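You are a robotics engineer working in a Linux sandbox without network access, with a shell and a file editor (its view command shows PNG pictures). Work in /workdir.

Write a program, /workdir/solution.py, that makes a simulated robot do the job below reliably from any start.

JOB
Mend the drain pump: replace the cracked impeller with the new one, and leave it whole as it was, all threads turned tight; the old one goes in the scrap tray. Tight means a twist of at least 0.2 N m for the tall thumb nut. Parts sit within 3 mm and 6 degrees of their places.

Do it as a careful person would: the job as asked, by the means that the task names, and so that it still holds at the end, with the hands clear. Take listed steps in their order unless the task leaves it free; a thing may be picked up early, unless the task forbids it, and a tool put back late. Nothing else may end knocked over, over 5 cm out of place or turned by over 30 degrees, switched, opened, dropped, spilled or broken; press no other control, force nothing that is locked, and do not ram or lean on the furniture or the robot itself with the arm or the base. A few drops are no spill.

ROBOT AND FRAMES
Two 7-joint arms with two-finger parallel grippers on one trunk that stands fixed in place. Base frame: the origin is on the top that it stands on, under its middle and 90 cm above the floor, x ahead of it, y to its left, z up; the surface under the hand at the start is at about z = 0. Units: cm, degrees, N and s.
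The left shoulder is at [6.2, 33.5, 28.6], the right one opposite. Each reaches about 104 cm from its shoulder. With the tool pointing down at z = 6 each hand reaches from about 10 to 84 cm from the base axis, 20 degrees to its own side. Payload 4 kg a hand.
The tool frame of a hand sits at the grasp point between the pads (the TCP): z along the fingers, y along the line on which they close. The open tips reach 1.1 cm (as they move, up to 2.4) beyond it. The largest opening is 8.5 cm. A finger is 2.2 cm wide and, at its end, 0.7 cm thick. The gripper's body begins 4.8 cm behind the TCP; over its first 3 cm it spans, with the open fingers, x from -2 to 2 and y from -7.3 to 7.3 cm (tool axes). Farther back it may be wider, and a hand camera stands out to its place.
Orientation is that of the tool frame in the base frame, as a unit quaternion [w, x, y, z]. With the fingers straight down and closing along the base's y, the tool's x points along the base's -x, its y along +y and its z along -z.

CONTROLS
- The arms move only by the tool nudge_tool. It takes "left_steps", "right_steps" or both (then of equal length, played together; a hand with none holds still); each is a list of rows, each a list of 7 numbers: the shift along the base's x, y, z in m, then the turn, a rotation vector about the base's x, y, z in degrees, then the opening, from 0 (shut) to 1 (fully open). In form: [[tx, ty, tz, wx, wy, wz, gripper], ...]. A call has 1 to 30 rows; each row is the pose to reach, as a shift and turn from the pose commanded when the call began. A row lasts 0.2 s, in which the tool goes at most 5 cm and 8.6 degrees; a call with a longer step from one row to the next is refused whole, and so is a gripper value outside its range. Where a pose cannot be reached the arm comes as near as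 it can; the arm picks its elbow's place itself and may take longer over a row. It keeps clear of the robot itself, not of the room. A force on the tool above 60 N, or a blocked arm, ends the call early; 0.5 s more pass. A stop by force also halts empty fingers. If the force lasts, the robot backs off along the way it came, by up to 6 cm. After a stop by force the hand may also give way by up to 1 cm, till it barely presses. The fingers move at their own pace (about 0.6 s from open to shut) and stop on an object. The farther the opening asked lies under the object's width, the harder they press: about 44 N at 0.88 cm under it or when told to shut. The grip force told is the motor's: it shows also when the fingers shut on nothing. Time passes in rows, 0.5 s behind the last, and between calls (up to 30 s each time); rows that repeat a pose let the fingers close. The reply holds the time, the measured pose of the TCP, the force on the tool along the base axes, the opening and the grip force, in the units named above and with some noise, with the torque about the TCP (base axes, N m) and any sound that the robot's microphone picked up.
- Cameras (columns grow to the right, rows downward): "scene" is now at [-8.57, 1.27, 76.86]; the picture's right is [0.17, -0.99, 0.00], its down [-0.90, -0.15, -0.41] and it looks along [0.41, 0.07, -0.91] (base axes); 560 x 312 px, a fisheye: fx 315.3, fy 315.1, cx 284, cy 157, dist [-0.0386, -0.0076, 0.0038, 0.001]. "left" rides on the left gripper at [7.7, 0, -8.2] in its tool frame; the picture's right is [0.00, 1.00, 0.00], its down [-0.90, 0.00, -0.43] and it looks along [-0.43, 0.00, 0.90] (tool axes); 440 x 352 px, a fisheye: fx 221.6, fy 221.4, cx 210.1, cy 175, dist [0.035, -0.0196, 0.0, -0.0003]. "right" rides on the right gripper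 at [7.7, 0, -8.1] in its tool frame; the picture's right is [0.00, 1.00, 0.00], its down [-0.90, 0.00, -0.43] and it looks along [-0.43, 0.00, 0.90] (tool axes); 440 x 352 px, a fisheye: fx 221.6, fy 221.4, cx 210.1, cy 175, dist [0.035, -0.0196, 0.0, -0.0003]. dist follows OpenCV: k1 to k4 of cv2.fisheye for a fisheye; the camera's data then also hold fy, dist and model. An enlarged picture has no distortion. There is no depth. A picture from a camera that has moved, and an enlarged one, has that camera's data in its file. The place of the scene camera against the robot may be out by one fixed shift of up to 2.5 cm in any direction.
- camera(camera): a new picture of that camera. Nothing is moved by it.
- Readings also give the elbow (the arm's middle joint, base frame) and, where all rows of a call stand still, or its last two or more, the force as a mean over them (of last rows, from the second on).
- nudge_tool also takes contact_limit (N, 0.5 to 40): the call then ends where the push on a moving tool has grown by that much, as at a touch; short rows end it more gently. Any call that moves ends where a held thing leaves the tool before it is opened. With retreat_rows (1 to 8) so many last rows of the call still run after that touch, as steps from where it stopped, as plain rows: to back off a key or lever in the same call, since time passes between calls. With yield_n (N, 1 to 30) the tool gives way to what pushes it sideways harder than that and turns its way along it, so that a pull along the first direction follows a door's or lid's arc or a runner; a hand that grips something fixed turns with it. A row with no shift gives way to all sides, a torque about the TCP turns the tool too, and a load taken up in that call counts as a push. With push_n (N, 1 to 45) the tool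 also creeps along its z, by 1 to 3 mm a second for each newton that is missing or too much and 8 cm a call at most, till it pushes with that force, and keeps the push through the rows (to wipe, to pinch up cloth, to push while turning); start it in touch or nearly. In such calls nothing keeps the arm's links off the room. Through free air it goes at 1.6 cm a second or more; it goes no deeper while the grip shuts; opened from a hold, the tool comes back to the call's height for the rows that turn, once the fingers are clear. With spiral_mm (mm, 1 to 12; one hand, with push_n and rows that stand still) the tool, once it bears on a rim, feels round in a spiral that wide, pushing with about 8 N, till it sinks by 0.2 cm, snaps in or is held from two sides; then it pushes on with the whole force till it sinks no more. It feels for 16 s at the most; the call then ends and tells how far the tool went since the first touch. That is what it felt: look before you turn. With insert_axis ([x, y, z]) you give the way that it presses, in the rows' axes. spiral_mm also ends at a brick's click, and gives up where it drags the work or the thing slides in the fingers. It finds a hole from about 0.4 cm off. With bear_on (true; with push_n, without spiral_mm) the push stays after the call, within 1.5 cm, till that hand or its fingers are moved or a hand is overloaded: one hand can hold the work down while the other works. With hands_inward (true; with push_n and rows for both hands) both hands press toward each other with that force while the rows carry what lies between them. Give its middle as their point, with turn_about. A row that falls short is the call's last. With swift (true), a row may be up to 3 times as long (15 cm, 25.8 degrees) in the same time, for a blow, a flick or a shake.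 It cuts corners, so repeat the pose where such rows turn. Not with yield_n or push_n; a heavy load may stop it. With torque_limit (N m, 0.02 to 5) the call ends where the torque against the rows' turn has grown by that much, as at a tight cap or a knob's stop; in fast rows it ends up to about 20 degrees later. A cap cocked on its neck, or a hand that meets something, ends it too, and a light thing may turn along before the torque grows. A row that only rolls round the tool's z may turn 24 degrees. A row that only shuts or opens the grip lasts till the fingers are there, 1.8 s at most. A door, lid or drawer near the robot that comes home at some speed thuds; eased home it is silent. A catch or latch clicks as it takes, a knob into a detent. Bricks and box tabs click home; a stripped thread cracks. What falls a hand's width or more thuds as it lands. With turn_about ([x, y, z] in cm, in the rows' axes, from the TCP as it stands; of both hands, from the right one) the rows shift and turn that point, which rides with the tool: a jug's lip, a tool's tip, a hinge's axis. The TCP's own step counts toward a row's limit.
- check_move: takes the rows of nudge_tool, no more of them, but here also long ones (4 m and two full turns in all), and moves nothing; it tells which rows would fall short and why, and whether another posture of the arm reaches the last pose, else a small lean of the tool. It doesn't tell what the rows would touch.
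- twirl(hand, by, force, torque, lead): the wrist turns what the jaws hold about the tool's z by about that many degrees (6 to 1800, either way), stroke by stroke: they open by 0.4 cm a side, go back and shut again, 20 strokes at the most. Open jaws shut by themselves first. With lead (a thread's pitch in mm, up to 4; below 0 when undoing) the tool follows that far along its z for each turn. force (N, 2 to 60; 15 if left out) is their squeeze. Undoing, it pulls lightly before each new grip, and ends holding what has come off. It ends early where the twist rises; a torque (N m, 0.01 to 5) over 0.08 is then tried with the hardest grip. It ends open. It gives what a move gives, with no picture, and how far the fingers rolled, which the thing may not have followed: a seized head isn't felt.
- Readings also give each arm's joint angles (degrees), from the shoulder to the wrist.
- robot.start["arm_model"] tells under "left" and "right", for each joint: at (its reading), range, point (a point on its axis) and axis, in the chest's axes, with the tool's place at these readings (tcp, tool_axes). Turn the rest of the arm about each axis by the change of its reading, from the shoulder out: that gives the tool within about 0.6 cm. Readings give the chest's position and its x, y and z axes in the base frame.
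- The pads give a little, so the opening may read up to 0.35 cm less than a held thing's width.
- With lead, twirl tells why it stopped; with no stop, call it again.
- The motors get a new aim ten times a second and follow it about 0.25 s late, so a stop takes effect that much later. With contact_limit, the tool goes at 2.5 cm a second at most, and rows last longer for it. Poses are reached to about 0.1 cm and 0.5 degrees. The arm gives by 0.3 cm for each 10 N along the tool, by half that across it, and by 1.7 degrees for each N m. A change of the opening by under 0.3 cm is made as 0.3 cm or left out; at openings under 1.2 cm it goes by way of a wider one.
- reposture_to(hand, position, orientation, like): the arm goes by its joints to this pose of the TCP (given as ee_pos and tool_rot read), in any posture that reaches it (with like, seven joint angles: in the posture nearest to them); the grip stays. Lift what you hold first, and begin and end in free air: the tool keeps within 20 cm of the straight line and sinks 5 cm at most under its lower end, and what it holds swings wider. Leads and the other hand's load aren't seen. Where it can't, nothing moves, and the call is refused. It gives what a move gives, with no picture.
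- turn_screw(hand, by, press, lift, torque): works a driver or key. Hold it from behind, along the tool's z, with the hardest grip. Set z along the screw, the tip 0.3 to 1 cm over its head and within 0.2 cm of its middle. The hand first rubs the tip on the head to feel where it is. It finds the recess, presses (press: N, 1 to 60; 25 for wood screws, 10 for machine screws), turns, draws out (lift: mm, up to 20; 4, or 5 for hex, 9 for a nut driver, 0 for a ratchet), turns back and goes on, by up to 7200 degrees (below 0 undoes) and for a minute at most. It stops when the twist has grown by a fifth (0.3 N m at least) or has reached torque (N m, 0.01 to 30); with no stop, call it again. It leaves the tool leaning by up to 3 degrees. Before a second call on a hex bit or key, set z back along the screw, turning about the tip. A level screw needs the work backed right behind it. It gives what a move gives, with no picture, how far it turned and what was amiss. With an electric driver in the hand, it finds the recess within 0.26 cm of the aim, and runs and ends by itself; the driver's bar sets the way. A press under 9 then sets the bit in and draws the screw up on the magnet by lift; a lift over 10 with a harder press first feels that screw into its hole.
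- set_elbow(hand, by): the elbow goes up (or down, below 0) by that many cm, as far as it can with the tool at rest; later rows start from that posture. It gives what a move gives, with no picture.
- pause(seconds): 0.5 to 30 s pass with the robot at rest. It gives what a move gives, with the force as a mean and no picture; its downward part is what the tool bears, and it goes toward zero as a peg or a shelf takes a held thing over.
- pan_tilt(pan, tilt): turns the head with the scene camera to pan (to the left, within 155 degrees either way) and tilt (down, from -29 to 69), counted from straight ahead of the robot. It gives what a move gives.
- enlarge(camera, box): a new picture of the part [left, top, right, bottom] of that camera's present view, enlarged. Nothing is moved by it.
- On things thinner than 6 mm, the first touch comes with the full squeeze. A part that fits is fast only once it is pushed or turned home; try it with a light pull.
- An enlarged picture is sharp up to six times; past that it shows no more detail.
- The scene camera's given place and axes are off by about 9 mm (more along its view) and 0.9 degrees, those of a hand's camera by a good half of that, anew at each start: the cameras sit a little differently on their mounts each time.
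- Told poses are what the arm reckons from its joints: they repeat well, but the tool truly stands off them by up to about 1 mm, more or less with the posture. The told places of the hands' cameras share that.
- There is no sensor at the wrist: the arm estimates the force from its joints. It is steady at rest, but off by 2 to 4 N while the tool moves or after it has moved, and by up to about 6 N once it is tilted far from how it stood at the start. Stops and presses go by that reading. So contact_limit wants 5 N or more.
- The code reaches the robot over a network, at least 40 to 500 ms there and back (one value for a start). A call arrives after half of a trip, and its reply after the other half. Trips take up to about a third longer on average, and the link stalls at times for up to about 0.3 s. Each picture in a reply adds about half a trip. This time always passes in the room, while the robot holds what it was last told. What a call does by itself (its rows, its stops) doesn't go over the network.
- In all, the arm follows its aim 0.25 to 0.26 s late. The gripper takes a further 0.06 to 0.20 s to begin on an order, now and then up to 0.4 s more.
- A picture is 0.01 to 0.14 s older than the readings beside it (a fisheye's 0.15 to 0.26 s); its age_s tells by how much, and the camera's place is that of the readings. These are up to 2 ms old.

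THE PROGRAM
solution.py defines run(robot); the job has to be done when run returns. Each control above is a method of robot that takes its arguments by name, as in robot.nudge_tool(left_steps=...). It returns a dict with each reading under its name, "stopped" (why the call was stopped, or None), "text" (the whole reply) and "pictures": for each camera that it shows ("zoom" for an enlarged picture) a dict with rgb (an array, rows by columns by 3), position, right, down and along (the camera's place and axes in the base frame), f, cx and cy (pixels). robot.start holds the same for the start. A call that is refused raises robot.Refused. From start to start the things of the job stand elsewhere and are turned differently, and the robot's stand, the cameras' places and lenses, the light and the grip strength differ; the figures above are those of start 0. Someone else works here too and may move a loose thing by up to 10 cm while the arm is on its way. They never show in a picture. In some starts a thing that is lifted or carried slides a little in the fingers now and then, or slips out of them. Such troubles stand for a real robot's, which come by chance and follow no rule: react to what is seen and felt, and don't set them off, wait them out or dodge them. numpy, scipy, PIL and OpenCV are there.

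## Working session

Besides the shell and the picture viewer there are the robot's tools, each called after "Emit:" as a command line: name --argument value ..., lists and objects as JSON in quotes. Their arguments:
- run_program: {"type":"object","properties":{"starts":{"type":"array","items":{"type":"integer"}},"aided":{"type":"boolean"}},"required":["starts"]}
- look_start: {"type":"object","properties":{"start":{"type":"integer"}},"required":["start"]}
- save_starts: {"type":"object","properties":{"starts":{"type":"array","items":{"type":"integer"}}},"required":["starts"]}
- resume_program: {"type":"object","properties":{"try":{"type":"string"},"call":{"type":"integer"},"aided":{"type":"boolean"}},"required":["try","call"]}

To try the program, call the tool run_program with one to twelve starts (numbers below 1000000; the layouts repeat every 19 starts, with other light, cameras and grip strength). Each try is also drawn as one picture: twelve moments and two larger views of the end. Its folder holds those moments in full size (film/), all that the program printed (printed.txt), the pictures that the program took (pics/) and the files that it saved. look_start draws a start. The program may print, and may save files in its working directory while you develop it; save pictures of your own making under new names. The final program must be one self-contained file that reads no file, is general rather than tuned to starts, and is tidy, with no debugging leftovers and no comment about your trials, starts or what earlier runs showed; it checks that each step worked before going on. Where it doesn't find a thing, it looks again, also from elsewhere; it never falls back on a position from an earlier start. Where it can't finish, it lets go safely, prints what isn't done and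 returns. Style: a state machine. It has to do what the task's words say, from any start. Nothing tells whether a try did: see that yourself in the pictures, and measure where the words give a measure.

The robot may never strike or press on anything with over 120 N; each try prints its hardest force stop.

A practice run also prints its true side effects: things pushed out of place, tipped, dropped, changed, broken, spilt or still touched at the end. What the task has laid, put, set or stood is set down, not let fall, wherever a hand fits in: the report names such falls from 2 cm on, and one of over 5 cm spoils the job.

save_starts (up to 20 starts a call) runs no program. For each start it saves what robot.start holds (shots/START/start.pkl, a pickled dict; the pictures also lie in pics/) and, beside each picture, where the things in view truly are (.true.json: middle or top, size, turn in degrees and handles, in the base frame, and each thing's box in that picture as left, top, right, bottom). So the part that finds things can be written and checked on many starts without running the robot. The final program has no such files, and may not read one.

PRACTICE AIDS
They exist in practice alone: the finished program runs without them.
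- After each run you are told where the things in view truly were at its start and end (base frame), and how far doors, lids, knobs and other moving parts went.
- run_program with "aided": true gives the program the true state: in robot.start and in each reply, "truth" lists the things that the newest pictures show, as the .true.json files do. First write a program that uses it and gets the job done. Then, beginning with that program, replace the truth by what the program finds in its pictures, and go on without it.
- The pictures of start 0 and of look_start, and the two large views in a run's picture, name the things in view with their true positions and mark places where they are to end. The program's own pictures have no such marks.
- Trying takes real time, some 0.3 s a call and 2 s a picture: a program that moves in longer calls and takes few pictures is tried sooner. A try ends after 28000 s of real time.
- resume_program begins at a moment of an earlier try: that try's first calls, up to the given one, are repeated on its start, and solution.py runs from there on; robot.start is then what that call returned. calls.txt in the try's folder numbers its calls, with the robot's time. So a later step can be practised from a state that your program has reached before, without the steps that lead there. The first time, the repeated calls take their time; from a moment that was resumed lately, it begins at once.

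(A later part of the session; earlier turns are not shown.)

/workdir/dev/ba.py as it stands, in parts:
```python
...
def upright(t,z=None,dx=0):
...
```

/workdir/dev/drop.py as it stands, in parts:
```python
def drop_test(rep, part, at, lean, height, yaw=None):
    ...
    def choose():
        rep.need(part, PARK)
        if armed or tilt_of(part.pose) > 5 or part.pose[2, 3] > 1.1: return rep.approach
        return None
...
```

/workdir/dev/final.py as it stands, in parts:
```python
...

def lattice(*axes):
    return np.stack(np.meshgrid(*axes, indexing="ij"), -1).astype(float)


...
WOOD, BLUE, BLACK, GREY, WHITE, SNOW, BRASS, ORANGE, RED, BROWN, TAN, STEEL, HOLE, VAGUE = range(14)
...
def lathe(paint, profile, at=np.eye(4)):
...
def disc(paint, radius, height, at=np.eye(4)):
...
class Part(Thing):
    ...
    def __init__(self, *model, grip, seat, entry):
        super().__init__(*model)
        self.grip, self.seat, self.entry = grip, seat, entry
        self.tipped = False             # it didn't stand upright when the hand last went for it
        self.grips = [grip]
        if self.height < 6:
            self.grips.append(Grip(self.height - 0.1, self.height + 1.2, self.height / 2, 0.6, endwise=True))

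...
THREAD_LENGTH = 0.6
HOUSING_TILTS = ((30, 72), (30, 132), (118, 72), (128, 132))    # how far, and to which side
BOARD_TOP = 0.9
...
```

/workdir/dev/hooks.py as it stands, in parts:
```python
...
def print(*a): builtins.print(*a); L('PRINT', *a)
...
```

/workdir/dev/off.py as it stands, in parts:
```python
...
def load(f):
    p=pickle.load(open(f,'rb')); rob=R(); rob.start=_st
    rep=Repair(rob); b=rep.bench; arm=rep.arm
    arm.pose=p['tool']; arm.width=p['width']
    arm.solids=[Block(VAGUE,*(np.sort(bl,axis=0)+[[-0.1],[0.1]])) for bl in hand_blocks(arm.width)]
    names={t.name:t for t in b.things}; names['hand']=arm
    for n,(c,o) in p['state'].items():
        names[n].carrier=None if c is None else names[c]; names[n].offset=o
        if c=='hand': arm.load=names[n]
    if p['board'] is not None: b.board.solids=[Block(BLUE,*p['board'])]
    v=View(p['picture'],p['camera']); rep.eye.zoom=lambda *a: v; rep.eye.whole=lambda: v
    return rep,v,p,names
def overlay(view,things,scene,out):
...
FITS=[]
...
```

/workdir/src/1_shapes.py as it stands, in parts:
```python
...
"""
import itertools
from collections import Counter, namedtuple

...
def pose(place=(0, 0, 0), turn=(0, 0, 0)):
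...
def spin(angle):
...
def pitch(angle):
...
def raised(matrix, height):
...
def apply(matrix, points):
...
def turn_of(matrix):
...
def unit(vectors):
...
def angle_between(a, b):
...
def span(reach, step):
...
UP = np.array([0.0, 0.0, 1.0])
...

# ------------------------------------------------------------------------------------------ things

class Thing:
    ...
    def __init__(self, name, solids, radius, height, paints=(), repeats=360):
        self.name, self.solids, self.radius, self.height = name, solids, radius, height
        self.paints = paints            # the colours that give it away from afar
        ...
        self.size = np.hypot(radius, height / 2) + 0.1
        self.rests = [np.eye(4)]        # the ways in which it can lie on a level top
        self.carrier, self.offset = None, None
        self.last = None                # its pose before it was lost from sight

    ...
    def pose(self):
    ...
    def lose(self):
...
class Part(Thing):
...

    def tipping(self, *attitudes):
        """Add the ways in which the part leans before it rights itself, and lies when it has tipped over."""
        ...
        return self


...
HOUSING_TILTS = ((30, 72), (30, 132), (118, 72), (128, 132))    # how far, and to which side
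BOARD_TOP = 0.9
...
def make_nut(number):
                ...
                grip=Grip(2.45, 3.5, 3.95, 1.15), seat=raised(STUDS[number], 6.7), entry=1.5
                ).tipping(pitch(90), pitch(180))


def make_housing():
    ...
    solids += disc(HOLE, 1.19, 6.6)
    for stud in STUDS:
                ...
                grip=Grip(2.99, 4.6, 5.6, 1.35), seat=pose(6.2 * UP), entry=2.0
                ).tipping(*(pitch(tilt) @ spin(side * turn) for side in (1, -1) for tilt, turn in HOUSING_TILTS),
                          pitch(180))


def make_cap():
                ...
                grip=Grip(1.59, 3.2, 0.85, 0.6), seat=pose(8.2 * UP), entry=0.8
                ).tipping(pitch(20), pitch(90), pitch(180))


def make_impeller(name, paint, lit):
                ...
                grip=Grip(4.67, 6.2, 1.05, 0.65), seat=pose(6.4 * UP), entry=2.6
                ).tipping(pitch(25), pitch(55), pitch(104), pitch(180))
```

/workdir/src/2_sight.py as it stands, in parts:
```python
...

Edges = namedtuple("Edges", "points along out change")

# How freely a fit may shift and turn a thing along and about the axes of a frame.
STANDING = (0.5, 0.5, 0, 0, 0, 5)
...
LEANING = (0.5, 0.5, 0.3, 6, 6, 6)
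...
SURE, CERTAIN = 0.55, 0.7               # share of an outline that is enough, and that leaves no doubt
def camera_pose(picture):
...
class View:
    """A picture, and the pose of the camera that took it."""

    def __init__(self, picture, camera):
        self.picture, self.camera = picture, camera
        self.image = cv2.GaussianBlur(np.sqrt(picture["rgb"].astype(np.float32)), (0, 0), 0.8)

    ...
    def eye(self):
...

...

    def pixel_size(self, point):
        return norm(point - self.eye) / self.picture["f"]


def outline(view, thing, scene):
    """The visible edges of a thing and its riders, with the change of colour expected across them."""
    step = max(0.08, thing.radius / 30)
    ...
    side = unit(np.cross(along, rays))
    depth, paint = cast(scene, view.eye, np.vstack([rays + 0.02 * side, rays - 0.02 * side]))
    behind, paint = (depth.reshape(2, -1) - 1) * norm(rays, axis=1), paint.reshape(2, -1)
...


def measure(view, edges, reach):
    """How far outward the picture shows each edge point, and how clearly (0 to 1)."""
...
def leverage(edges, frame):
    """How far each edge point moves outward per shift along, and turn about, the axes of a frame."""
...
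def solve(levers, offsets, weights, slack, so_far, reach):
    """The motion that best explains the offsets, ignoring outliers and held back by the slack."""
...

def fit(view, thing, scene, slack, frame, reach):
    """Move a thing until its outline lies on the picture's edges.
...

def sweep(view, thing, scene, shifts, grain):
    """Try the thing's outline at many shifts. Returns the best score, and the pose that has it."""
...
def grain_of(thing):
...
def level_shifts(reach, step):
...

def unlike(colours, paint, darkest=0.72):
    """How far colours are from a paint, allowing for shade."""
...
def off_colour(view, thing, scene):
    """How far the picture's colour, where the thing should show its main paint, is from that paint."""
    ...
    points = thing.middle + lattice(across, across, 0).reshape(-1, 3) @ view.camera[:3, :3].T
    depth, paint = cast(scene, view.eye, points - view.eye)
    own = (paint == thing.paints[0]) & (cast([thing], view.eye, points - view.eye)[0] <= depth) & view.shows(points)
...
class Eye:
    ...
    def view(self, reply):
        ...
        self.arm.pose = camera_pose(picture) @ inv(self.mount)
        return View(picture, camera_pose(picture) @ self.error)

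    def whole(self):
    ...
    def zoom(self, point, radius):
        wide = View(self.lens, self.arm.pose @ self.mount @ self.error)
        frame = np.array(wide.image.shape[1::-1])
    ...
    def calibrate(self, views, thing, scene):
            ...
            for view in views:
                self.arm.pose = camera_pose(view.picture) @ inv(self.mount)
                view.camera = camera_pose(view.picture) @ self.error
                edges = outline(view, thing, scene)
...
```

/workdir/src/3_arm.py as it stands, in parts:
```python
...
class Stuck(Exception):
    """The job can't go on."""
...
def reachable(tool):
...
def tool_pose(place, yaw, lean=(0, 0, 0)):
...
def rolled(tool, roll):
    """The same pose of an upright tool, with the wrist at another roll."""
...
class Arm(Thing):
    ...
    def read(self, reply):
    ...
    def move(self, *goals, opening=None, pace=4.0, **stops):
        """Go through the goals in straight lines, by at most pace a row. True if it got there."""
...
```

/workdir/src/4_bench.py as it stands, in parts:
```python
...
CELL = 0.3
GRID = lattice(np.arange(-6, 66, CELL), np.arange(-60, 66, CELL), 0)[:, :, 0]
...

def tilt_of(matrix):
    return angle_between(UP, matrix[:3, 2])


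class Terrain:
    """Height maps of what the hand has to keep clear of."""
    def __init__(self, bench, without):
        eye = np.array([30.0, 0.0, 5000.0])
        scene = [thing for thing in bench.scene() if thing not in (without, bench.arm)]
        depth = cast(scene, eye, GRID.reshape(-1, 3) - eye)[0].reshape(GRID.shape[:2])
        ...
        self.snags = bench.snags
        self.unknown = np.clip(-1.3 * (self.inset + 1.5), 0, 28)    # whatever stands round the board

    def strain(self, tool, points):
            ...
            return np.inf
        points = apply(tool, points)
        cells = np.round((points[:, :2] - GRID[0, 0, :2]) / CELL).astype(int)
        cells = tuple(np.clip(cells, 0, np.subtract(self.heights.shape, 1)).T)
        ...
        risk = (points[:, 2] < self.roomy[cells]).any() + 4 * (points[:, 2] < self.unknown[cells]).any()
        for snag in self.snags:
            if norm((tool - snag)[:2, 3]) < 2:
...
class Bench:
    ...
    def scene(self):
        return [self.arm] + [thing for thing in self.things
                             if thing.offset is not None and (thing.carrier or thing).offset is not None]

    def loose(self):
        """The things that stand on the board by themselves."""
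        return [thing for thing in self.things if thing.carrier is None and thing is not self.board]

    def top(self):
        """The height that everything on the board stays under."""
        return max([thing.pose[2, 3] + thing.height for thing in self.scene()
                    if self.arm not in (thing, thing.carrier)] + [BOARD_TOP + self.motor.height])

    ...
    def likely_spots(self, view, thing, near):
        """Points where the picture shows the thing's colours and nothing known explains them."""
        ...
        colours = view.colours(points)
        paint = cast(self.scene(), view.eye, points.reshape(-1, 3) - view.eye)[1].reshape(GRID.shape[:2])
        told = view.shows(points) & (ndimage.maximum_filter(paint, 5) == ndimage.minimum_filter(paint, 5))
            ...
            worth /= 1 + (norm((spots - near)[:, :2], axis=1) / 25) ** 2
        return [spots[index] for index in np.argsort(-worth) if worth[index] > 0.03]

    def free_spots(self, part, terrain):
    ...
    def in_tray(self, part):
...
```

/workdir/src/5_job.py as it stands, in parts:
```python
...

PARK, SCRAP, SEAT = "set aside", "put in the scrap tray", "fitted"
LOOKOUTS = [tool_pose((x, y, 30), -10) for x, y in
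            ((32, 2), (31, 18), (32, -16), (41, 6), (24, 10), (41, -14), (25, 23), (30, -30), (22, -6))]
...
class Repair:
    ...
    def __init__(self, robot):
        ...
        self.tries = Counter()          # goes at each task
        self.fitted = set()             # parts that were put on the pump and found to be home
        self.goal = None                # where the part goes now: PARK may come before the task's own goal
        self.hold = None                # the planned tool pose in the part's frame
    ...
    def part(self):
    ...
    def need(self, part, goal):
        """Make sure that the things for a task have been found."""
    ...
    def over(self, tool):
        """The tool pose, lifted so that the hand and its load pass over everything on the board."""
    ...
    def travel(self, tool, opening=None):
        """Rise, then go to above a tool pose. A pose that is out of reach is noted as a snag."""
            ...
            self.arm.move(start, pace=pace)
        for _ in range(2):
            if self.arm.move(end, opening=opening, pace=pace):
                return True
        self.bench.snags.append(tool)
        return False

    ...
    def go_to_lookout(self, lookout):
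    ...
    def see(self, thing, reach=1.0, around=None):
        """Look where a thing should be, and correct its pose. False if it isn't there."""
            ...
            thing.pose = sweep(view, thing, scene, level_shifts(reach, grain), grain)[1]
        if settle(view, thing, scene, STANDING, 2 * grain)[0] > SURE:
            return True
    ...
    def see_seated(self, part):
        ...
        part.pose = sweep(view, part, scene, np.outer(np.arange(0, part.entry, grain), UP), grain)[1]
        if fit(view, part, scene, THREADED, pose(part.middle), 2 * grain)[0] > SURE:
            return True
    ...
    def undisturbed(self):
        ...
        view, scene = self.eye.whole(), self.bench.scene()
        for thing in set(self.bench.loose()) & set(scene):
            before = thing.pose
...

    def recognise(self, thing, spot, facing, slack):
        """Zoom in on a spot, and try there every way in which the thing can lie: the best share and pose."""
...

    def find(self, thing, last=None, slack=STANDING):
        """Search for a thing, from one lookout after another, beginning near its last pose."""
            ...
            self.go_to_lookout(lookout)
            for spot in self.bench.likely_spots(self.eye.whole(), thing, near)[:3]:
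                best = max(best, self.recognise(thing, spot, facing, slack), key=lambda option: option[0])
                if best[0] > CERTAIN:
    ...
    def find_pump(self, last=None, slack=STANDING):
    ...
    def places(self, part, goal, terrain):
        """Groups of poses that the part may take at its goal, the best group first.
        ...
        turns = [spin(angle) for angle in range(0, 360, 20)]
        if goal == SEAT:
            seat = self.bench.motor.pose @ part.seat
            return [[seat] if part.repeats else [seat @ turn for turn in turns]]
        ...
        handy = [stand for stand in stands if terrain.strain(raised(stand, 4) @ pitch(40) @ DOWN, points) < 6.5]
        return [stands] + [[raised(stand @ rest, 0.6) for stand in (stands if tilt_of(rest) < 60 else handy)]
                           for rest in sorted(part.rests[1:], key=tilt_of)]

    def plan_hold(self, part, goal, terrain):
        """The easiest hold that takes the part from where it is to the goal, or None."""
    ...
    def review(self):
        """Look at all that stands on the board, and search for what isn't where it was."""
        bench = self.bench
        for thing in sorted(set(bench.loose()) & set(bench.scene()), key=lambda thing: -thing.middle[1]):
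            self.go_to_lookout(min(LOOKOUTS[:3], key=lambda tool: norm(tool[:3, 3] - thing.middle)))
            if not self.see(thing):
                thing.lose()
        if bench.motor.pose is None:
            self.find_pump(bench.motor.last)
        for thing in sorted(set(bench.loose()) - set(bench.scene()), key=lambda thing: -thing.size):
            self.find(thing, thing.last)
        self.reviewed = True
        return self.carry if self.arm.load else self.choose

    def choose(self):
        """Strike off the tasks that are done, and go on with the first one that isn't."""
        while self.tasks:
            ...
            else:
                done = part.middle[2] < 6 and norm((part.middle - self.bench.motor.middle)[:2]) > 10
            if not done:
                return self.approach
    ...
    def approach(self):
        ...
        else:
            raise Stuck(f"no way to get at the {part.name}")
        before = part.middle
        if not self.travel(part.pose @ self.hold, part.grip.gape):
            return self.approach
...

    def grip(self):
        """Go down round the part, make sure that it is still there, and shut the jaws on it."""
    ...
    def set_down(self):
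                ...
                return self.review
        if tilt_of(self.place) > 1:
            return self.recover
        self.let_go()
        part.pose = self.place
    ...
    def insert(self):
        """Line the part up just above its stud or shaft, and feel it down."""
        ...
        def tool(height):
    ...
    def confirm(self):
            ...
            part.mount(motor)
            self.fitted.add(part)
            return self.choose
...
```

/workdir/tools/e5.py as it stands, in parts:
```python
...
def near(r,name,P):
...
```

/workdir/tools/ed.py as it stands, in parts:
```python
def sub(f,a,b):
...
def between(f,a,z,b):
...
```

View /workdir/v/m1.png

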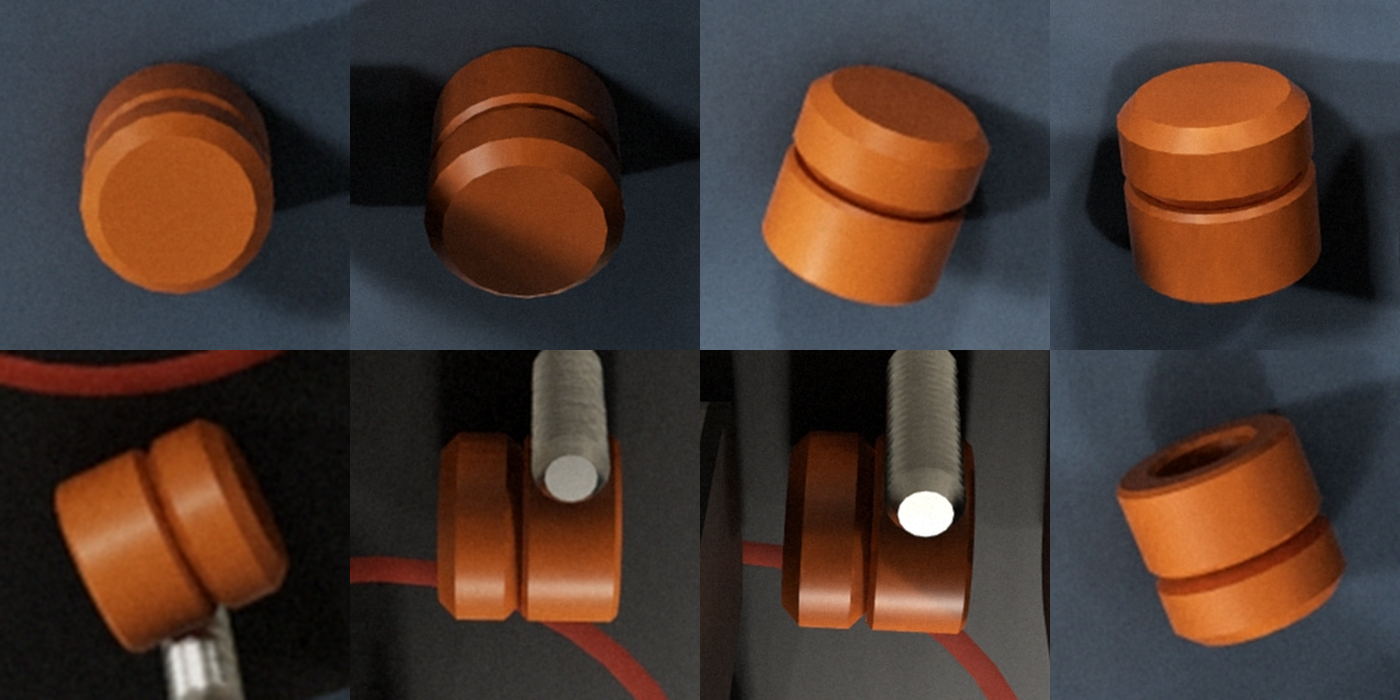

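```bash
cd /workdir; cat > /tmp/e2.py <<'E'
import sys; sys.path.insert(0,'tools')
from ed import *
S='1_shapes.py'; V='2_sight.py'; A='3_arm.py'; B='4_bench.py'; J='5_job.py'; H='../dev/hooks.py'
sub(S,'import itertools\n','import copy\nimport itertools\n')
sub(S,'.tipping(pitch(90), pitch(180))','.tipping(pitch(90), pitch(180))')
sub(V,'''    """A picture, and the pose of the camera that took it."""

    def __init__(self, picture, camera):
        self.picture, self.camera = picture, camera
''','''    """A picture, the pose of the camera that took it, and the hand that hides a part of it."""

    def __init__(self, picture, camera, hand):
        self.picture, self.camera, self.hand = picture, camera, copy.copy(hand)
''')
sub(V,'''    def pixel_size(self, point):
        return norm(point - self.eye) / self.picture["f"]
''','''    def pixel_size(self, point):
        return norm(point - self.eye) / self.picture["f"]

    def cast(self, scene, rays):
        return cast([self.hand, *scene], self.eye, rays)
''')
sub(V,'depth, paint = cast(scene, view.eye, np.vstack(','depth, paint = view.cast(scene, np.vstack(')
sub(V,'depth, paint = cast(scene, view.eye, points - view.eye)','depth, paint = view.cast(scene, points - view.eye)')
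between(V,'def fit(view','def sweep(view','''def fit(views, thing, scene, slack, frame, reach):
    """Move a thing until its outline lies on the edges in the pictures.

    Returns the share of the outline that the pictures bear out, and the outline's number of points.
    """
    finest = max(max(0.07, 1.5 * view.pixel_size(thing.middle), 0.0035 * norm(thing.middle - view.eye))
                 for view in views)
    so_far = np.zeros(6)
    for reach in np.geomspace(max(reach, finest), finest, 4):
        outlines = [(view, outline(view, thing, scene)) for view in views]
        found = [(leverage(edges, frame), *measure(view, edges, reach))
                 for view, edges in outlines if len(edges.points) >= 12]
        if not found:
            return 0.0, 0
        levers, offsets, weights = map(np.concatenate, zip(*found))
        motion = solve(levers, offsets, weights, slack, so_far, reach)
        moved = frame @ pose(motion[:3], motion[3:])
        thing.pose, frame, so_far = moved @ inv(frame) @ thing.pose, moved, so_far + motion
    return np.mean(weights * (abs(offsets - levers @ motion) < 0.75 * finest)), len(offsets)


def settle(views, thing, scene, slack, reach):
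    """Fit a thing as it stands. Where that explains too little of a part, it may lean on something."""
    share, count = fit(views, thing, scene, slack, pose(thing.middle), reach)
    standing = Match(share, count, thing.pose)
    if share < CERTAIN and isinstance(thing, Part):
        for _ in range(2):
            share, count = fit(views, thing, scene, LEANING, pose(thing.middle), reach)
        if share > standing.share + 0.12:
            return Match(share, count, thing.pose)
    thing.pose = standing.pose
    return standing


''')
sub(V,'''Edges = namedtuple("Edges", "points along out change")
''','''Edges = namedtuple("Edges", "points along out change")
Match = namedtuple("Match", "share count pose")
''')
sub(V,'''def unlike(colours''','''def guesses(view, thing, scene, spot, facing):
    """The likeliest poses of a thing near a spot, out of all the ways in which it can lie."""
    ray, grain = spot - view.eye, grain_of(thing)
    floor = landing([other for other in scene if other is not thing], view.eye, ray)
    shifts, found, distinct = level_shifts(1.2 + 0.25 * thing.size, grain), [], []
    for rest in thing.rests + thing.leanings:
        middle = apply(rest, UP * thing.height / 2)
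        place = view.eye + ray * (floor + middle[2] - view.eye[2]) / ray[2]
        repeats = thing.repeats if abs(rest[2, 2]) > 0.999 else 360
        for turn in span(repeats / 2, np.degrees(2 * grain / thing.size)):
            thing.pose = pose(place, (facing + turn) * UP) @ pose(-middle) @ rest
            found.append(sweep(view, thing, scene, shifts, grain))
    for _, guess in sorted(found, key=lambda option: -option[0]):
        if len(distinct) < 7 and all(norm(turn_of(guess @ inv(other))) > 14 for other in distinct):
            distinct.append(guess)
    return distinct


def best_match(matches):
    return max(matches, key=lambda match: (match.share - 0.45) * match.count)


def unlike(colours''')
sub(S,'''# ------------------------------------------------------------------------------------------ things
''','''def landing(scene, start, ray):
    """The height at which a ray that points down meets a thing or the table."""
    return max(0, start[2] + ray[2] * cast(scene, start, ray[None])[0][0])


# ------------------------------------------------------------------------------------------ things
''')
sub(S,'''        self.rests = [np.eye(4)]        # the ways in which it can lie on a level top
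''','''        self.rests = [np.eye(4)]        # the ways in which it can be let go on a level top
        self.leanings = []              # further ways in which it may lie against something
''')
between(S,'''    def tipping(self''','''STUDS =''','''    def tipping(self, rests, leanings=()):
        """Add the ways in which the part may lie, other than upright."""
        points = np.vstack([apply(solid.at, edge) for solid in self.solids for edge, _ in solid.edges(UP, 0.2)])
        for poses, turns in ((self.rests, rests), (self.leanings, leanings)):
            poses += [raised(turn, -apply(turn, points)[:, 2].min()) for turn in turns]
        return self


''')
sub(S,'.tipping(pitch(90), pitch(180))','.tipping(map(pitch, (90, 180)), map(pitch, (30, 60, 120, 150)))')
sub(S,'''.tipping(*(pitch(tilt) @ spin(side * turn) for side in (1, -1) for tilt, turn in HOUSING_TILTS),
                          pitch(180))''','''.tipping([pitch(tilt) @ spin(side * turn) for side in (1, -1) for tilt, turn in HOUSING_TILTS]
                          + [pitch(180)])''')
sub(S,'.tipping(pitch(20), pitch(90), pitch(180))','.tipping(map(pitch, (20, 90, 180)), map(pitch, (55, 135)))')
sub(S,'.tipping(pitch(25), pitch(55), pitch(104), pitch(180))','.tipping(map(pitch, (25, 55, 104, 180)), [pitch(140)])')
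sub(V,'return View(picture, camera_pose(picture) @ self.error)','return View(picture, camera_pose(picture) @ self.error, self.arm)')
sub(V,'self.arm.pose @ self.mount @ self.error)','self.arm.pose @ self.mount @ self.error, self.arm)')
sub(V,'''                self.arm.pose = camera_pose(view.picture) @ inv(self.mount)
''','')
sub(B,'''thing for thing in bench.scene() if thing not in (without, bench.arm)]''','''thing for thing in bench.scene() if thing is not without]''')
sub(B,'''        return [self.arm] + [thing for thing in self.things
                             if thing.offset is not None and (thing.carrier or thing).offset is not None]
''','''        """The things whose places are known."""
        return [thing for thing in self.things
                if thing.offset is not None and (thing.carrier or thing).offset is not None]
''')
sub(B,'''        return max([thing.pose[2, 3] + thing.height for thing in self.scene()
                    if self.arm not in (thing, thing.carrier)] + [BOARD_TOP + self.motor.height])''',
'''        tops = [thing.middle[2] + thing.height / 2 * abs(thing.pose[2, 2]) + thing.radius * norm(thing.pose[:2, 2])
                for thing in self.scene() if thing.carrier is not self.arm]
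        return max(tops + [BOARD_TOP + self.motor.height])''')
sub(B,'paint = cast(self.scene(), view.eye, points.reshape(-1, 3) - view.eye)[1]','paint = view.cast(self.scene(), points.reshape(-1, 3) - view.eye)[1]')
sub(B,'''        return [spots[index] for index in np.argsort(-worth) if worth[index] > 0.03]
''','''        spots = [spots[index] for index in np.argsort(-worth)[:3] if worth[index] > 0.03]
        if near is not None:
            spots.append(np.r_[near[:2], landing(self.scene(), near, -UP) + thing.height / 2])
        return spots
''')
sub(B,'''        self.unknown = np.clip(-1.3 * (self.inset + 1.5), 0, 28)    # whatever stands round the board
''','''        self.unknown = np.clip(-3 * (self.inset + 2.5), 0, 32)      # whatever stands round the board
''')
between(B,'''        points = apply(tool, points)
        cells''','''        for snag in''','''        unfelt, points = points[:, 2] < -12, apply(tool, points)
        cells = np.round((points[:, :2] - GRID[0, 0, :2]) / CELL).astype(int)
        cells = tuple(np.clip(cells, 0, np.subtract(self.heights.shape, 1)).T)
        blind = points[:, 2] < self.unknown[cells]
        if (points[:, 2] < self.tight[cells] + 0.05).any() or blind[unfelt].any():
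            return np.inf
        risk = (points[:, 2] < self.roomy[cells]).any() + 4 * blind.any()
''')
sub(J,'''        for _ in range(2):
            if self.arm.move(end, opening=opening, pace=pace):
                return True
        self.bench.snags.append(tool)
''','''        if (self.arm.move(end, opening=opening, pace=pace)
                or self.arm.move(raised(self.arm.pose, 8), raised(end, 4), end, pace=pace)):
            return True
        self.bench.snags.append(tool)
''')
sub(J,'if settle(view, thing, scene, STANDING, 2 * grain)[0] > SURE:','if settle([view], thing, scene, STANDING, 2 * grain).share > SURE:')
s=open('src/'+J).read(); s=s.replace('fit(view, ','fit([view], '); open('src/'+J,'w').write(s)
between(J,'''    def recognise(self''','''    def find(self''','''    def look_aside(self, thing, view):
        """A close view of a thing from another side than the given view, or None if the arm can't get there."""
        place = thing.middle
        tools = [self.over(rolled(tool_pose(place + 12 * UP, 0), roll) @ pose((0, side, 0)))
                 for roll in (60, 150) for side in (10, -10)]
        tools = [tool for tool in tools if reachable(tool)]
        tools.sort(key=lambda tool: -angle_between((tool @ self.eye.mount)[:3, 3] - place, view.eye - place))
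        if any(self.travel(tool) for tool in tools[:2]):
            return self.eye.zoom(place, thing.size + 3.5)
        return None

    def recognise(self, thing, spot, facing, slack):
        """Zoom in on a spot and match the thing there. A part, which may lie any way, has to match from two sides."""
        views, grain = [self.eye.zoom(spot, thing.size + 2.5)], grain_of(thing)
        scene = self.bench.scene() + [thing] + [part for part in self.bench.things if part.carrier is thing]

        def matches(view, spot):
            return [settle([view], thing, scene, slack, 2.5 * grain)
                    for thing.pose in guesses(view, thing, scene, spot, facing)]

        found = matches(views[0], spot)
        thing.pose = best_match(found).pose
        if isinstance(thing, Part) and best_match(found).share > SURE:
            views.append(self.look_aside(thing, views[0]))
            if views[1] is None:
                found = [Match(0.0, 0, thing.pose)]
            else:
                found = [match_both(pair, thing, scene, match.pose)
                         for pair, some in ((views, found), (views[::-1], matches(views[1], thing.middle)))
                         for match in some if match.share > SURE - 0.1]
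        share, _, thing.pose = best_match(found)
        match = share * (off_colour(views[0], thing, scene) < 2.2), thing.pose
        thing.pose = None
        return match

''')
sub(V,'''def best_match(''','''def match_both(views, thing, scene, guess):
    """Fit a part to two views, from a guess that suits the first but may be at the wrong distance."""
    thing.pose, grain = guess, grain_of(thing)
    shifts = np.outer(span(8, grain), unit(thing.middle - views[0].eye))
    slid = sweep(views[1], thing, scene, shifts, grain)[1]
    if norm((slid - guess)[:3, 3]) > 0.6:
        thing.pose = slid
    return settle(views, thing, scene, STANDING, 2.5 * grain)


def best_match(''')
sub(J,'''            for spot in self.bench.likely_spots(self.eye.whole(), thing, near)[:3]:
''','''            for spot in self.bench.likely_spots(self.eye.whole(), thing, near):
                self.go_to_lookout(lookout)
''')
between(J,'''        bench = self.bench
        for thing in sorted(set(bench.loose()) & set''','''        self.reviewed = True''','''        bench = self.bench

        def in_place(thing):
            self.go_to_lookout(min(LOOKOUTS[:3], key=lambda tool: norm(tool[:3, 3] - thing.middle)))
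            return self.see(thing)

        for thing in sorted(bench.loose(known=True), key=lambda thing: -thing.middle[1]):
            if thing is not bench.motor and not in_place(thing):
                thing.lose()
        for thing in sorted(bench.loose(known=False), key=lambda thing: -thing.size):
            self.find(thing, thing.last)
        if not in_place(bench.motor):
            self.find_pump(bench.motor.pose)
''')
sub(J,'for thing in set(self.bench.loose()) & set(scene):','for thing in self.bench.loose(known=True):')
sub(B,'''    def loose(self):
        """The things that stand on the board by themselves."""
        return [thing for thing in self.things if thing.carrier is None and thing is not self.board]
''','''    def loose(self, known):
        """The things that stand by themselves, at known or at unknown places."""
        return [thing for thing in self.things
                if thing.carrier is None and thing is not self.board and known == (thing.offset is not None)]

    def neighbour(self, part):
        """The nearest other loose part, if it is near enough to be in the hand's way."""
        gaps = {other: norm(other.middle - part.middle) - other.radius for other in self.loose(known=True)
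                if isinstance(other, Part) and other is not part}
        return min((other for other in gaps if gaps[other] < 8), key=gaps.get, default=None)
''')
sub(J,'''        else:
            raise Stuck(f"no way to get at the {part.name}")
''','''        else:
            return self.make_room
''')
sub(J,'''    def grip(self):''','''    def make_room(self):
        """No hold on the part is free: first move the part next to it."""
        other = self.bench.neighbour(self.part)
        if other is None or (other, CLEAR) in self.tasks:
            raise Stuck(f"no way to get at the {self.part.name}")
        self.bench.snags.append(other.pose)
        self.tasks.insert(0, (other, CLEAR))
        return self.approach

    def grip(self):''')
sub(J,'PARK, SCRAP, SEAT = "set aside", "put in the scrap tray", "fitted"','PARK, CLEAR, SCRAP, SEAT = "set aside", "moved out of the way", "put in the scrap tray", "fitted"')
sub(J,'''            else:
                done = part.middle[2] < 6''','''            elif goal == CLEAR:
                done = self.bench.neighbour(self.tasks[1][0]) is not part or self.tries[part, goal] > 2
            else:
                done = part.middle[2] < 6''')
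sub(H,'def fit(view, thing','def fit(view, thing')
sub('../dev/off.py',"View(p['picture'],p['camera'])","View(p['picture'],p['camera'],arm)")
E
python3 /tmp/e2.py; tools/mk.sh; grep -n "scene\b" src/5_job.py | head -50
```

```text
1468 dev/final.py
115:        scene = self.bench.scene()
117:            thing.pose = sweep(view, thing, scene, level_shifts(reach, grain), grain)[1]
118:        if settle([view], thing, scene, STANDING, 2 * grain).share > SURE:
136:        scene, grain = self.bench.scene(), grain_of(part)
137:        part.pose = sweep(view, part, scene, np.outer(np.arange(0, part.entry, grain), UP), grain)[1]
138:        if fit([view], part, scene, THREADED, pose(part.middle), 2 * grain)[0] > SURE:
148:        scene = self.bench.scene()
153:        share = fit([view], part, scene, GRIPPED, between_pads(), grain)[0]
158:            part.pose = sweep(view, part, scene, shifts, grain)[1]
159:            options.append((fit([view], part, scene, SLIDING, between_pads(), 3 * grain)[0], part.offset))
172:        view, scene = self.eye.whole(), self.bench.scene()
175:            share, count = fit([view], thing, scene, STANDING, pose(thing.middle), 0.4)
195:        scene = self.bench.scene() + [thing] + [part for part in self.bench.things if part.carrier is thing]
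198:            return [settle([view], thing, scene, slack, 2.5 * grain)
199:                    for thing.pose in guesses(view, thing, scene, spot, facing)]
208:                found = [match_both(pair, thing, scene, match.pose)
212:        match = share * (off_colour(views[0], thing, scene) < 2.2), thing.pose
326:            scene = self.bench.scene()
327:            motor.pose = sweep(view, motor, scene, level_shifts(3, grain), grain)[1]
328:            if fit([view], motor, scene, ROUGH, pose(motor.middle), 0.8)[0] < SURE:
338:        if self.eye.calibrate(views, motor, self.bench.scene()) < SURE:
```

```bash
cd /workdir; cat > /tmp/e3.py <<'E'
import sys; sys.path.insert(0,'tools')
from ed import *
S='1_shapes.py'; V='2_sight.py'; A='3_arm.py'; B='4_bench.py'; J='5_job.py'; H='../dev/hooks.py'
sub(V,'if other is not thing], view.eye, ray)','if thing not in (other, other.carrier)], view.eye, ray)')
sub(J,'raised(self.arm.pose, 8), raised(end, 4), end, pace=pace)','raised(self.arm.pose, 5), raised(end, 5), end, pace=pace)')
sub(J,'''        self.fitted = set()             # parts that were put on the pump and found to be home
''','''        self.finished = set()           # tasks that were seen through
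''')
between(J,'''            if goal == SEAT:
                done =''','''            else:
                done = part.middle''','''            if goal in (SEAT, CLEAR):
                done = (part, goal) in self.finished
            elif goal == SCRAP:
                done = self.bench.in_tray(part)
''')
sub(J,'self.fitted.add(part)','self.finished.add((part, SEAT))')
sub(J,'''        self.tasks.insert(0, (other, CLEAR))
''','''        self.finished.discard((other, CLEAR))
        self.tasks.insert(0, (other, CLEAR))
''')
sub(J,'''        if tilt_of(self.place) > 1:
            return self.recover
''','''        self.finished.add((part, CLEAR))
        if part.tipped:
            return self.recover
''')
D='../dev/drop.py'
sub(D,'''        rep.need(part, PARK)
''','''        if len(rep.tasks) > 1:
            if rep.tasks[0] not in rep.finished: return rep.approach
            rep.tasks.pop(0)
        rep.need(part, PARK)
''')
E
python3 /tmp/e3.py; tools/mk.sh; cd dev; cat > t5.py <<'E'
from off import *
R='/workdir/runs/013_start17/'
def test(n1,n2,name,tname,near):
    rep,v,p,N=load(R+f'p{n1:03d}.pkl'); _,v2,_,_=load(R+f'p{n2:03d}.pkl'); th=N[name]; th.offset=None; FITS.clear(); t0=time.time()
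    x=min([x for x in p['truth'] if x['name']==tname],key=lambda x:norm(np.array(x['centre'])-near)); c=np.array(x['centre'])
    rep.look_aside=lambda *a: v2
    sh,P=rep.recognise(th,c+[0.4,-0.3,0],0,STANDING); th.pose=P
    print(n1,n2,name,'%.2f'%sh,th.middle-c,round(tilt_of(P)),x['tilt'],'%.1fs'%(time.time()-t0),'angle %.0f'%angle_between(v.eye-c,v2.eye-c),' '.join(FITS[-14:]))
    overlay(v,[th],rep.bench.scene(),f'/workdir/v/t{n1}.jpg'); overlay(v2,[th],rep.bench.scene(),f'/workdir/v/t{n2}.jpg')
test(25,26,'shaft cap','shaft cap',0); test(37,38,'shaft cap','shaft cap',0); test(190,191,'shaft cap','shaft cap',0); test(176,177,'shaft cap','shaft cap',0)
test(13,52,'thumb nut 1','tall thumb nut',(30,-7,3))
test(210,211,'new impeller','new impeller',0)
E
python3 t5.py; ls ../runs/013_start17/o*thumbnut1* | head
```

```text
1468 dev/final.py
25 26 shaft cap 0.92 [ 0.09 -0.06  0.01] 90 90 3.9s angle 14 0.61/96 0.00/0 0.86/282 0.69/291 0.82/251 0.85/249 0.92/261 0.86/299 0.76/284 0.75/284 0.81/282 0.82/291 0.92/260 0.75/353
37 38 shaft cap 1.00 [0.06 0.   0.25] 55 90 4.3s angle 8 0.92/174 0.90/284 1.00/267 0.90/283 0.90/282 0.92/254 0.58/302 0.91/282 0.87/283 0.73/286 0.89/281 1.00/267 0.89/266 0.87/268
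190 191 shaft cap 0.85 [ 0.08 -0.01  0.22] 61 90 3.9s angle 36 0.73/281 0.67/246 0.71/282 0.71/283 0.60/275 0.74/287 0.75/294 0.69/284 0.72/282 0.73/282 0.84/275 0.55/266 0.83/282 0.83/282
176 177 shaft cap 0.80 [ 0.09 -0.05 -0.04] 90 90 4.6s angle 55 0.66/356 0.67/350 0.71/329 0.75/311 0.82/263 0.80/260 0.53/244 0.63/246 0.65/242 0.53/377 0.63/379 0.66/364 0.73/265 0.73/239
13 52 thumb nut 1 0.80 [ 0.14 -0.02 -0.09] 49 50 17.4s angle 29 0.74/529 0.75/545 0.67/498 0.76/584 0.74/583 0.64/543 0.70/515 0.72/531 0.51/594 0.61/621 0.62/617 0.44/694 0.47/679 0.51/659
210 211 new impeller 0.92 [ 0.14 -0.06 -0.1 ] 49 49 16.4s angle 25 0.68/1517 0.92/1476 0.73/1475 0.73/1475 0.60/672 0.66/663 0.66/664 0.58/692 0.68/664 0.71/664 0.72/1474 0.67/661 0.69/661 0.69/662
../runs/013_start17/o001_see_thumbnut1.jpg
../runs/013_start17/o003_see_thumbnut1.jpg
../runs/013_start17/o013_recognise_thumbnut1.jpg
../runs/013_start17/o021_see_thumbnut1.jpg
../runs/013_start17/o033_see_thumbnut1.jpg
../runs/013_start17/o051_see_thumbnut1.jpg
../runs/013_start17/o071_see_thumbnut1.jpg
../runs/013_start17/o077_recognise_thumbnut1.jpg
../runs/013_start17/o084_see_thumbnut1.jpg
../runs/013_start17/o101_see_thumbnut1.jpg
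```

```bash
cd /workdir; cat > /tmp/e4.py <<'E'
import sys; sys.path.insert(0,'tools')
from ed import *
S='1_shapes.py'; V='2_sight.py'; A='3_arm.py'; B='4_bench.py'; J='5_job.py'; H='../dev/hooks.py'
sub(S,'''        self.rests = [np.eye(4)]        # the ways in which it can be let go on a level top
        self.leanings = []              # further ways in which it may lie against something
''','''        self.rests = [np.eye(4)]        # the ways in which it can lie on a level top
        self.leanings = []              # ways in which it may lean on something
''')
sub(S,'''    def tipping(self, rests, leanings=()):
        """Add the ways in which the part may lie, other than upright."""
''','''    def tipping(self, rests, leanings, steady):
        """Add the ways in which the part lies and leans. Let go at a tilt under steady, it rights itself."""
        self.steady = steady
''')
sub(S,'map(pitch, (30, 60, 120, 150)))','map(pitch, (30, 60, 120, 150)), 10)')
sub(S,'''.tipping([pitch(tilt) @ spin(side * turn) for side in (1, -1) for tilt, turn in HOUSING_TILTS]
                          + [pitch(180)])''','''.tipping([pitch(tilt) @ spin(turn) for tilt, turn in HOUSING_RESTS],
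                          [pitch(30) @ spin(turn) for _, turn in HOUSING_RESTS], 40)''')
sub(S,'HOUSING_TILTS = ((30, 72), (30, 132), (118, 72), (128, 132))    # how far, and to which side','HOUSING_RESTS = ((118, 72), (118, -72), (128, 132), (128, -132), (180, 0))    # how far it tips, and which way')
sub(S,'.tipping(map(pitch, (20, 90, 180)), map(pitch, (55, 135)))','.tipping(map(pitch, (90, 180)), map(pitch, (20, 55, 135)), 30)')
sub(S,'.tipping(map(pitch, (25, 55, 104, 180)), [pitch(140)])','.tipping(map(pitch, (104, 180)), map(pitch, (25, 55, 140)), 60)')
sub(S,'''        self.grips = [grip]
''','''        self.steady, self.grips = 0, [grip]
''')
sub(V,'''def best_match(matches):
    return max(matches, key=lambda match: (match.share - 0.45) * match.count)
''','''def best_match(thing, matches):
    """The match that explains the most. A thing seldom leans, so that takes more proof."""
    def worth(match):
        leans = all(abs(tilt_of(match.pose) - tilt_of(rest)) > 8 for rest in thing.rests)
        return (match.share - 0.45 - 0.13 * leans) * match.count

    return max(matches, key=worth)
''')
sub(B,'''def tilt_of(matrix):
    return angle_between(UP, matrix[:3, 2])


''','')
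sub(S,'''def lattice(''','''def tilt_of(matrix):
    return angle_between((0, 0, 1), matrix[:3, 2])


def lattice(''')
s=open('src/'+J).read(); s=s.replace('best_match(found)','best_match(thing, found)'); open('src/'+J,'w').write(s)
between(J,'''        return [stands] + [[raised''','''    def plan_hold''','''        leanings = [leaning for leaning in part.leanings if tilt_of(leaning) < part.steady]
        return ([stands] + [[raised(stand @ leaning, 0.6) for stand in stands] for leaning in leanings]
                + [[raised(stand @ rest, 0.6) for stand in handy] for rest in part.rests[1:]])

''')
E
python3 /tmp/e4.py; tools/mk.sh; cd dev; cat > t6.py <<'E'
from off import *
import final
def groove():
    solids = lathe(ORANGE, [(0.81, 0.08), (0.81, G0)]) + lathe(BROWN, [(0.81, G0), (0.81, G1)]) + lathe(ORANGE,[(0.81,G1),(0.81, 1.39), (0.66, 1.5)]) + disc(HOLE, 0.4, 0.08)
    return solids
R='/workdir/runs/013_start17/'
def test(n1,n2,name,tname,near):
    rep,v,p,N=load(R+f'p{n1:03d}.pkl'); _,v2,_,_=load(R+f'p{n2:03d}.pkl'); th=N[name]; th.offset=None; FITS.clear(); t0=time.time()
    if G0: th.solids=groove()
    x=min([x for x in p['truth'] if x['name']==tname],key=lambda x:norm(np.array(x['centre'])-near)); c=np.array(x['centre'])
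    rep.look_aside=lambda *a: v2
    sh,P=rep.recognise(th,c+[0.4,-0.3,0],0,STANDING); th.pose=P
    print(n1,n2,name,'%.2f'%sh,th.middle-c,round(tilt_of(P)),x['tilt'],'axis',P[:3,2],'%.1fs'%(time.time()-t0),'angle %.0f'%angle_between(v.eye-c,v2.eye-c),' '.join(FITS[-14:]))
    overlay(v,[th],rep.bench.scene(),f'/workdir/v/t{n1}.jpg'); overlay(v2,[th],rep.bench.scene(),f'/workdir/v/t{n2}.jpg')
for G0,G1 in ((0,0),(0.82,0.94)):
    test(25,26,'shaft cap','shaft cap',0); test(37,38,'shaft cap','shaft cap',0); test(37,39,'shaft cap','shaft cap',0); test(190,191,'shaft cap','shaft cap',0);  test(190,192,'shaft cap','shaft cap',0); test(176,177,'shaft cap','shaft cap',0); test(8,15,'shaft cap','shaft cap',0)
E
python3 t6.py; cd ..; python3 tools/mont.py v/m1.png 3 450 v/t26.jpg v/t39.jpg v/t191.jpg v/t177.jpg v/t15.jpg v/t8.jpg
```

```text
1475 dev/final.py
25 26 shaft cap 0.92 [ 0.09 -0.06  0.01] 90 90 axis [-0.44  0.9   0.  ] 4.2s angle 14 0.61/96 0.00/0 0.86/282 0.69/291 0.82/251 0.85/249 0.92/261 0.86/298 0.76/285 0.82/291 0.85/247 0.82/282 0.92/260 0.75/353
37 38 shaft cap 1.00 [0.06 0.   0.25] 55 90 axis [ 0.81 -0.14  0.57] 3.8s angle 8 0.92/174 0.90/284 1.00/267 0.90/283 0.90/282 0.92/254 0.58/302 0.91/282 0.87/283 0.73/286 0.89/281 1.00/267 0.89/266 0.87/268
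37 39 shaft cap 1.00 [ 0.07 -0.06  0.01] 90 90 axis [-0.97  0.25  0.  ] 5.5s angle 15 0.80/293 0.83/283 0.91/288 0.83/256 0.90/287 0.91/288 0.98/249 0.91/288 0.90/287 0.96/274 0.83/284 0.95/304 0.95/298 1.00/265
190 191 shaft cap 0.85 [ 0.08 -0.01  0.22] 61 90 axis [0.43 0.76 0.49] 4.1s angle 36 0.73/281 0.67/246 0.71/282 0.71/283 0.60/275 0.74/287 0.75/294 0.69/284 0.72/282 0.73/282 0.84/275 0.55/266 0.83/282 0.83/282
190 192 shaft cap 0.98 [0.07 0.01 0.23] 60 90 axis [0.34 0.8  0.49] 4.0s angle 43 0.80/285 0.79/284 0.76/258 0.76/334 0.80/293 0.60/270 0.82/301 0.86/275 0.60/299 0.99/274 0.98/273 0.77/284 0.73/304 0.75/334
176 177 shaft cap 0.94 [ 0.07 -0.06 -0.04] 90 90 axis [-0.37  0.93  0.  ] 6.0s angle 55 0.52/375 0.56/358 0.66/356 0.67/350 0.71/329 0.75/311 0.73/232 0.81/260 0.71/226 0.62/229 0.77/259 0.79/259 0.78/264 0.94/246
8 15 shaft cap 0.97 [ 0.08 -0.03 -0.04] 3 0 axis [-0.04  0.02  1.  ] 5.8s angle 23 0.94/283 0.74/185 0.82/294 0.78/299 0.97/281 0.98/215 0.58/292 0.70/202 0.70/198 0.98/219 0.82/222 0.94/283 0.98/213 0.98/224
25 26 shaft cap 0.93 [ 0.08 -0.06  0.01] 90 90 axis [-0.38  0.93  0.  ] 5.5s angle 14 0.72/427 0.71/420 0.63/472 0.72/431 0.72/427 0.64/457 0.72/427 0.72/419 0.68/420 0.69/420 0.73/426 0.65/438 0.71/419 0.73/426
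37 38 shaft cap 0.99 [ 0.08 -0.03  0.01] 90 90 axis [-0.97  0.25 -0.  ] 5.2s angle 8 0.74/390 0.61/360 0.77/377 0.73/383 0.76/383 0.99/495 0.76/373 0.62/378 0.75/382 0.75/392 0.72/434 0.66/457 0.75/403 0.75/396
37 39 shaft cap 0.99 [ 0.15 -0.14 -0.33] 91 90 axis [-0.97  0.25 -0.01] 5.8s angle 15 0.70/473 0.93/412 0.61/316 0.76/352 0.76/359 0.71/408 0.54/69 0.77/373 0.75/362 0.71/481 0.71/474 0.60/460 0.99/469 0.99/468
190 191 shaft cap 0.88 [ 0.05 -0.04  0.01] 90 90 axis [-0.5  -0.87  0.  ] 5.5s angle 36 0.61/435 0.63/417 0.64/403 0.69/434 0.70/433 0.56/427 0.60/443 0.62/418 0.66/428 0.68/432 0.66/427 0.65/397 0.69/421 0.68/435
190 192 shaft cap 0.87 [ 0.05 -0.03  0.01] 90 90 axis [-0.48 -0.88  0.  ] 5.2s angle 43 0.73/405 0.87/566 0.68/448 0.67/422 0.67/420 0.68/492 0.92/488 0.92/488 0.58/411 0.64/409 0.66/401 0.66/432 0.67/426 0.68/417
176 177 shaft cap 0.95 [ 0.09 -0.06 -0.04] 90 90 axis [-0.32  0.95  0.  ] 7.5s angle 55 0.56/497 0.94/479 0.55/506 0.57/498 0.56/496 0.59/347 0.69/331 0.71/343 0.64/393 0.65/393 0.62/359 0.63/400 0.70/327 0.68/341
8 15 shaft cap 0.91 [ 0.07 -0.03 -0.01] 3 0 axis [-0.06  0.02  1.  ] 5.2s angle 23 0.88/430 0.88/427 0.87/418 0.89/418 0.79/503 0.72/418 0.77/496 0.78/499 0.90/355 0.71/296 0.89/357 0.52/420 0.82/365 0.83/364
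```

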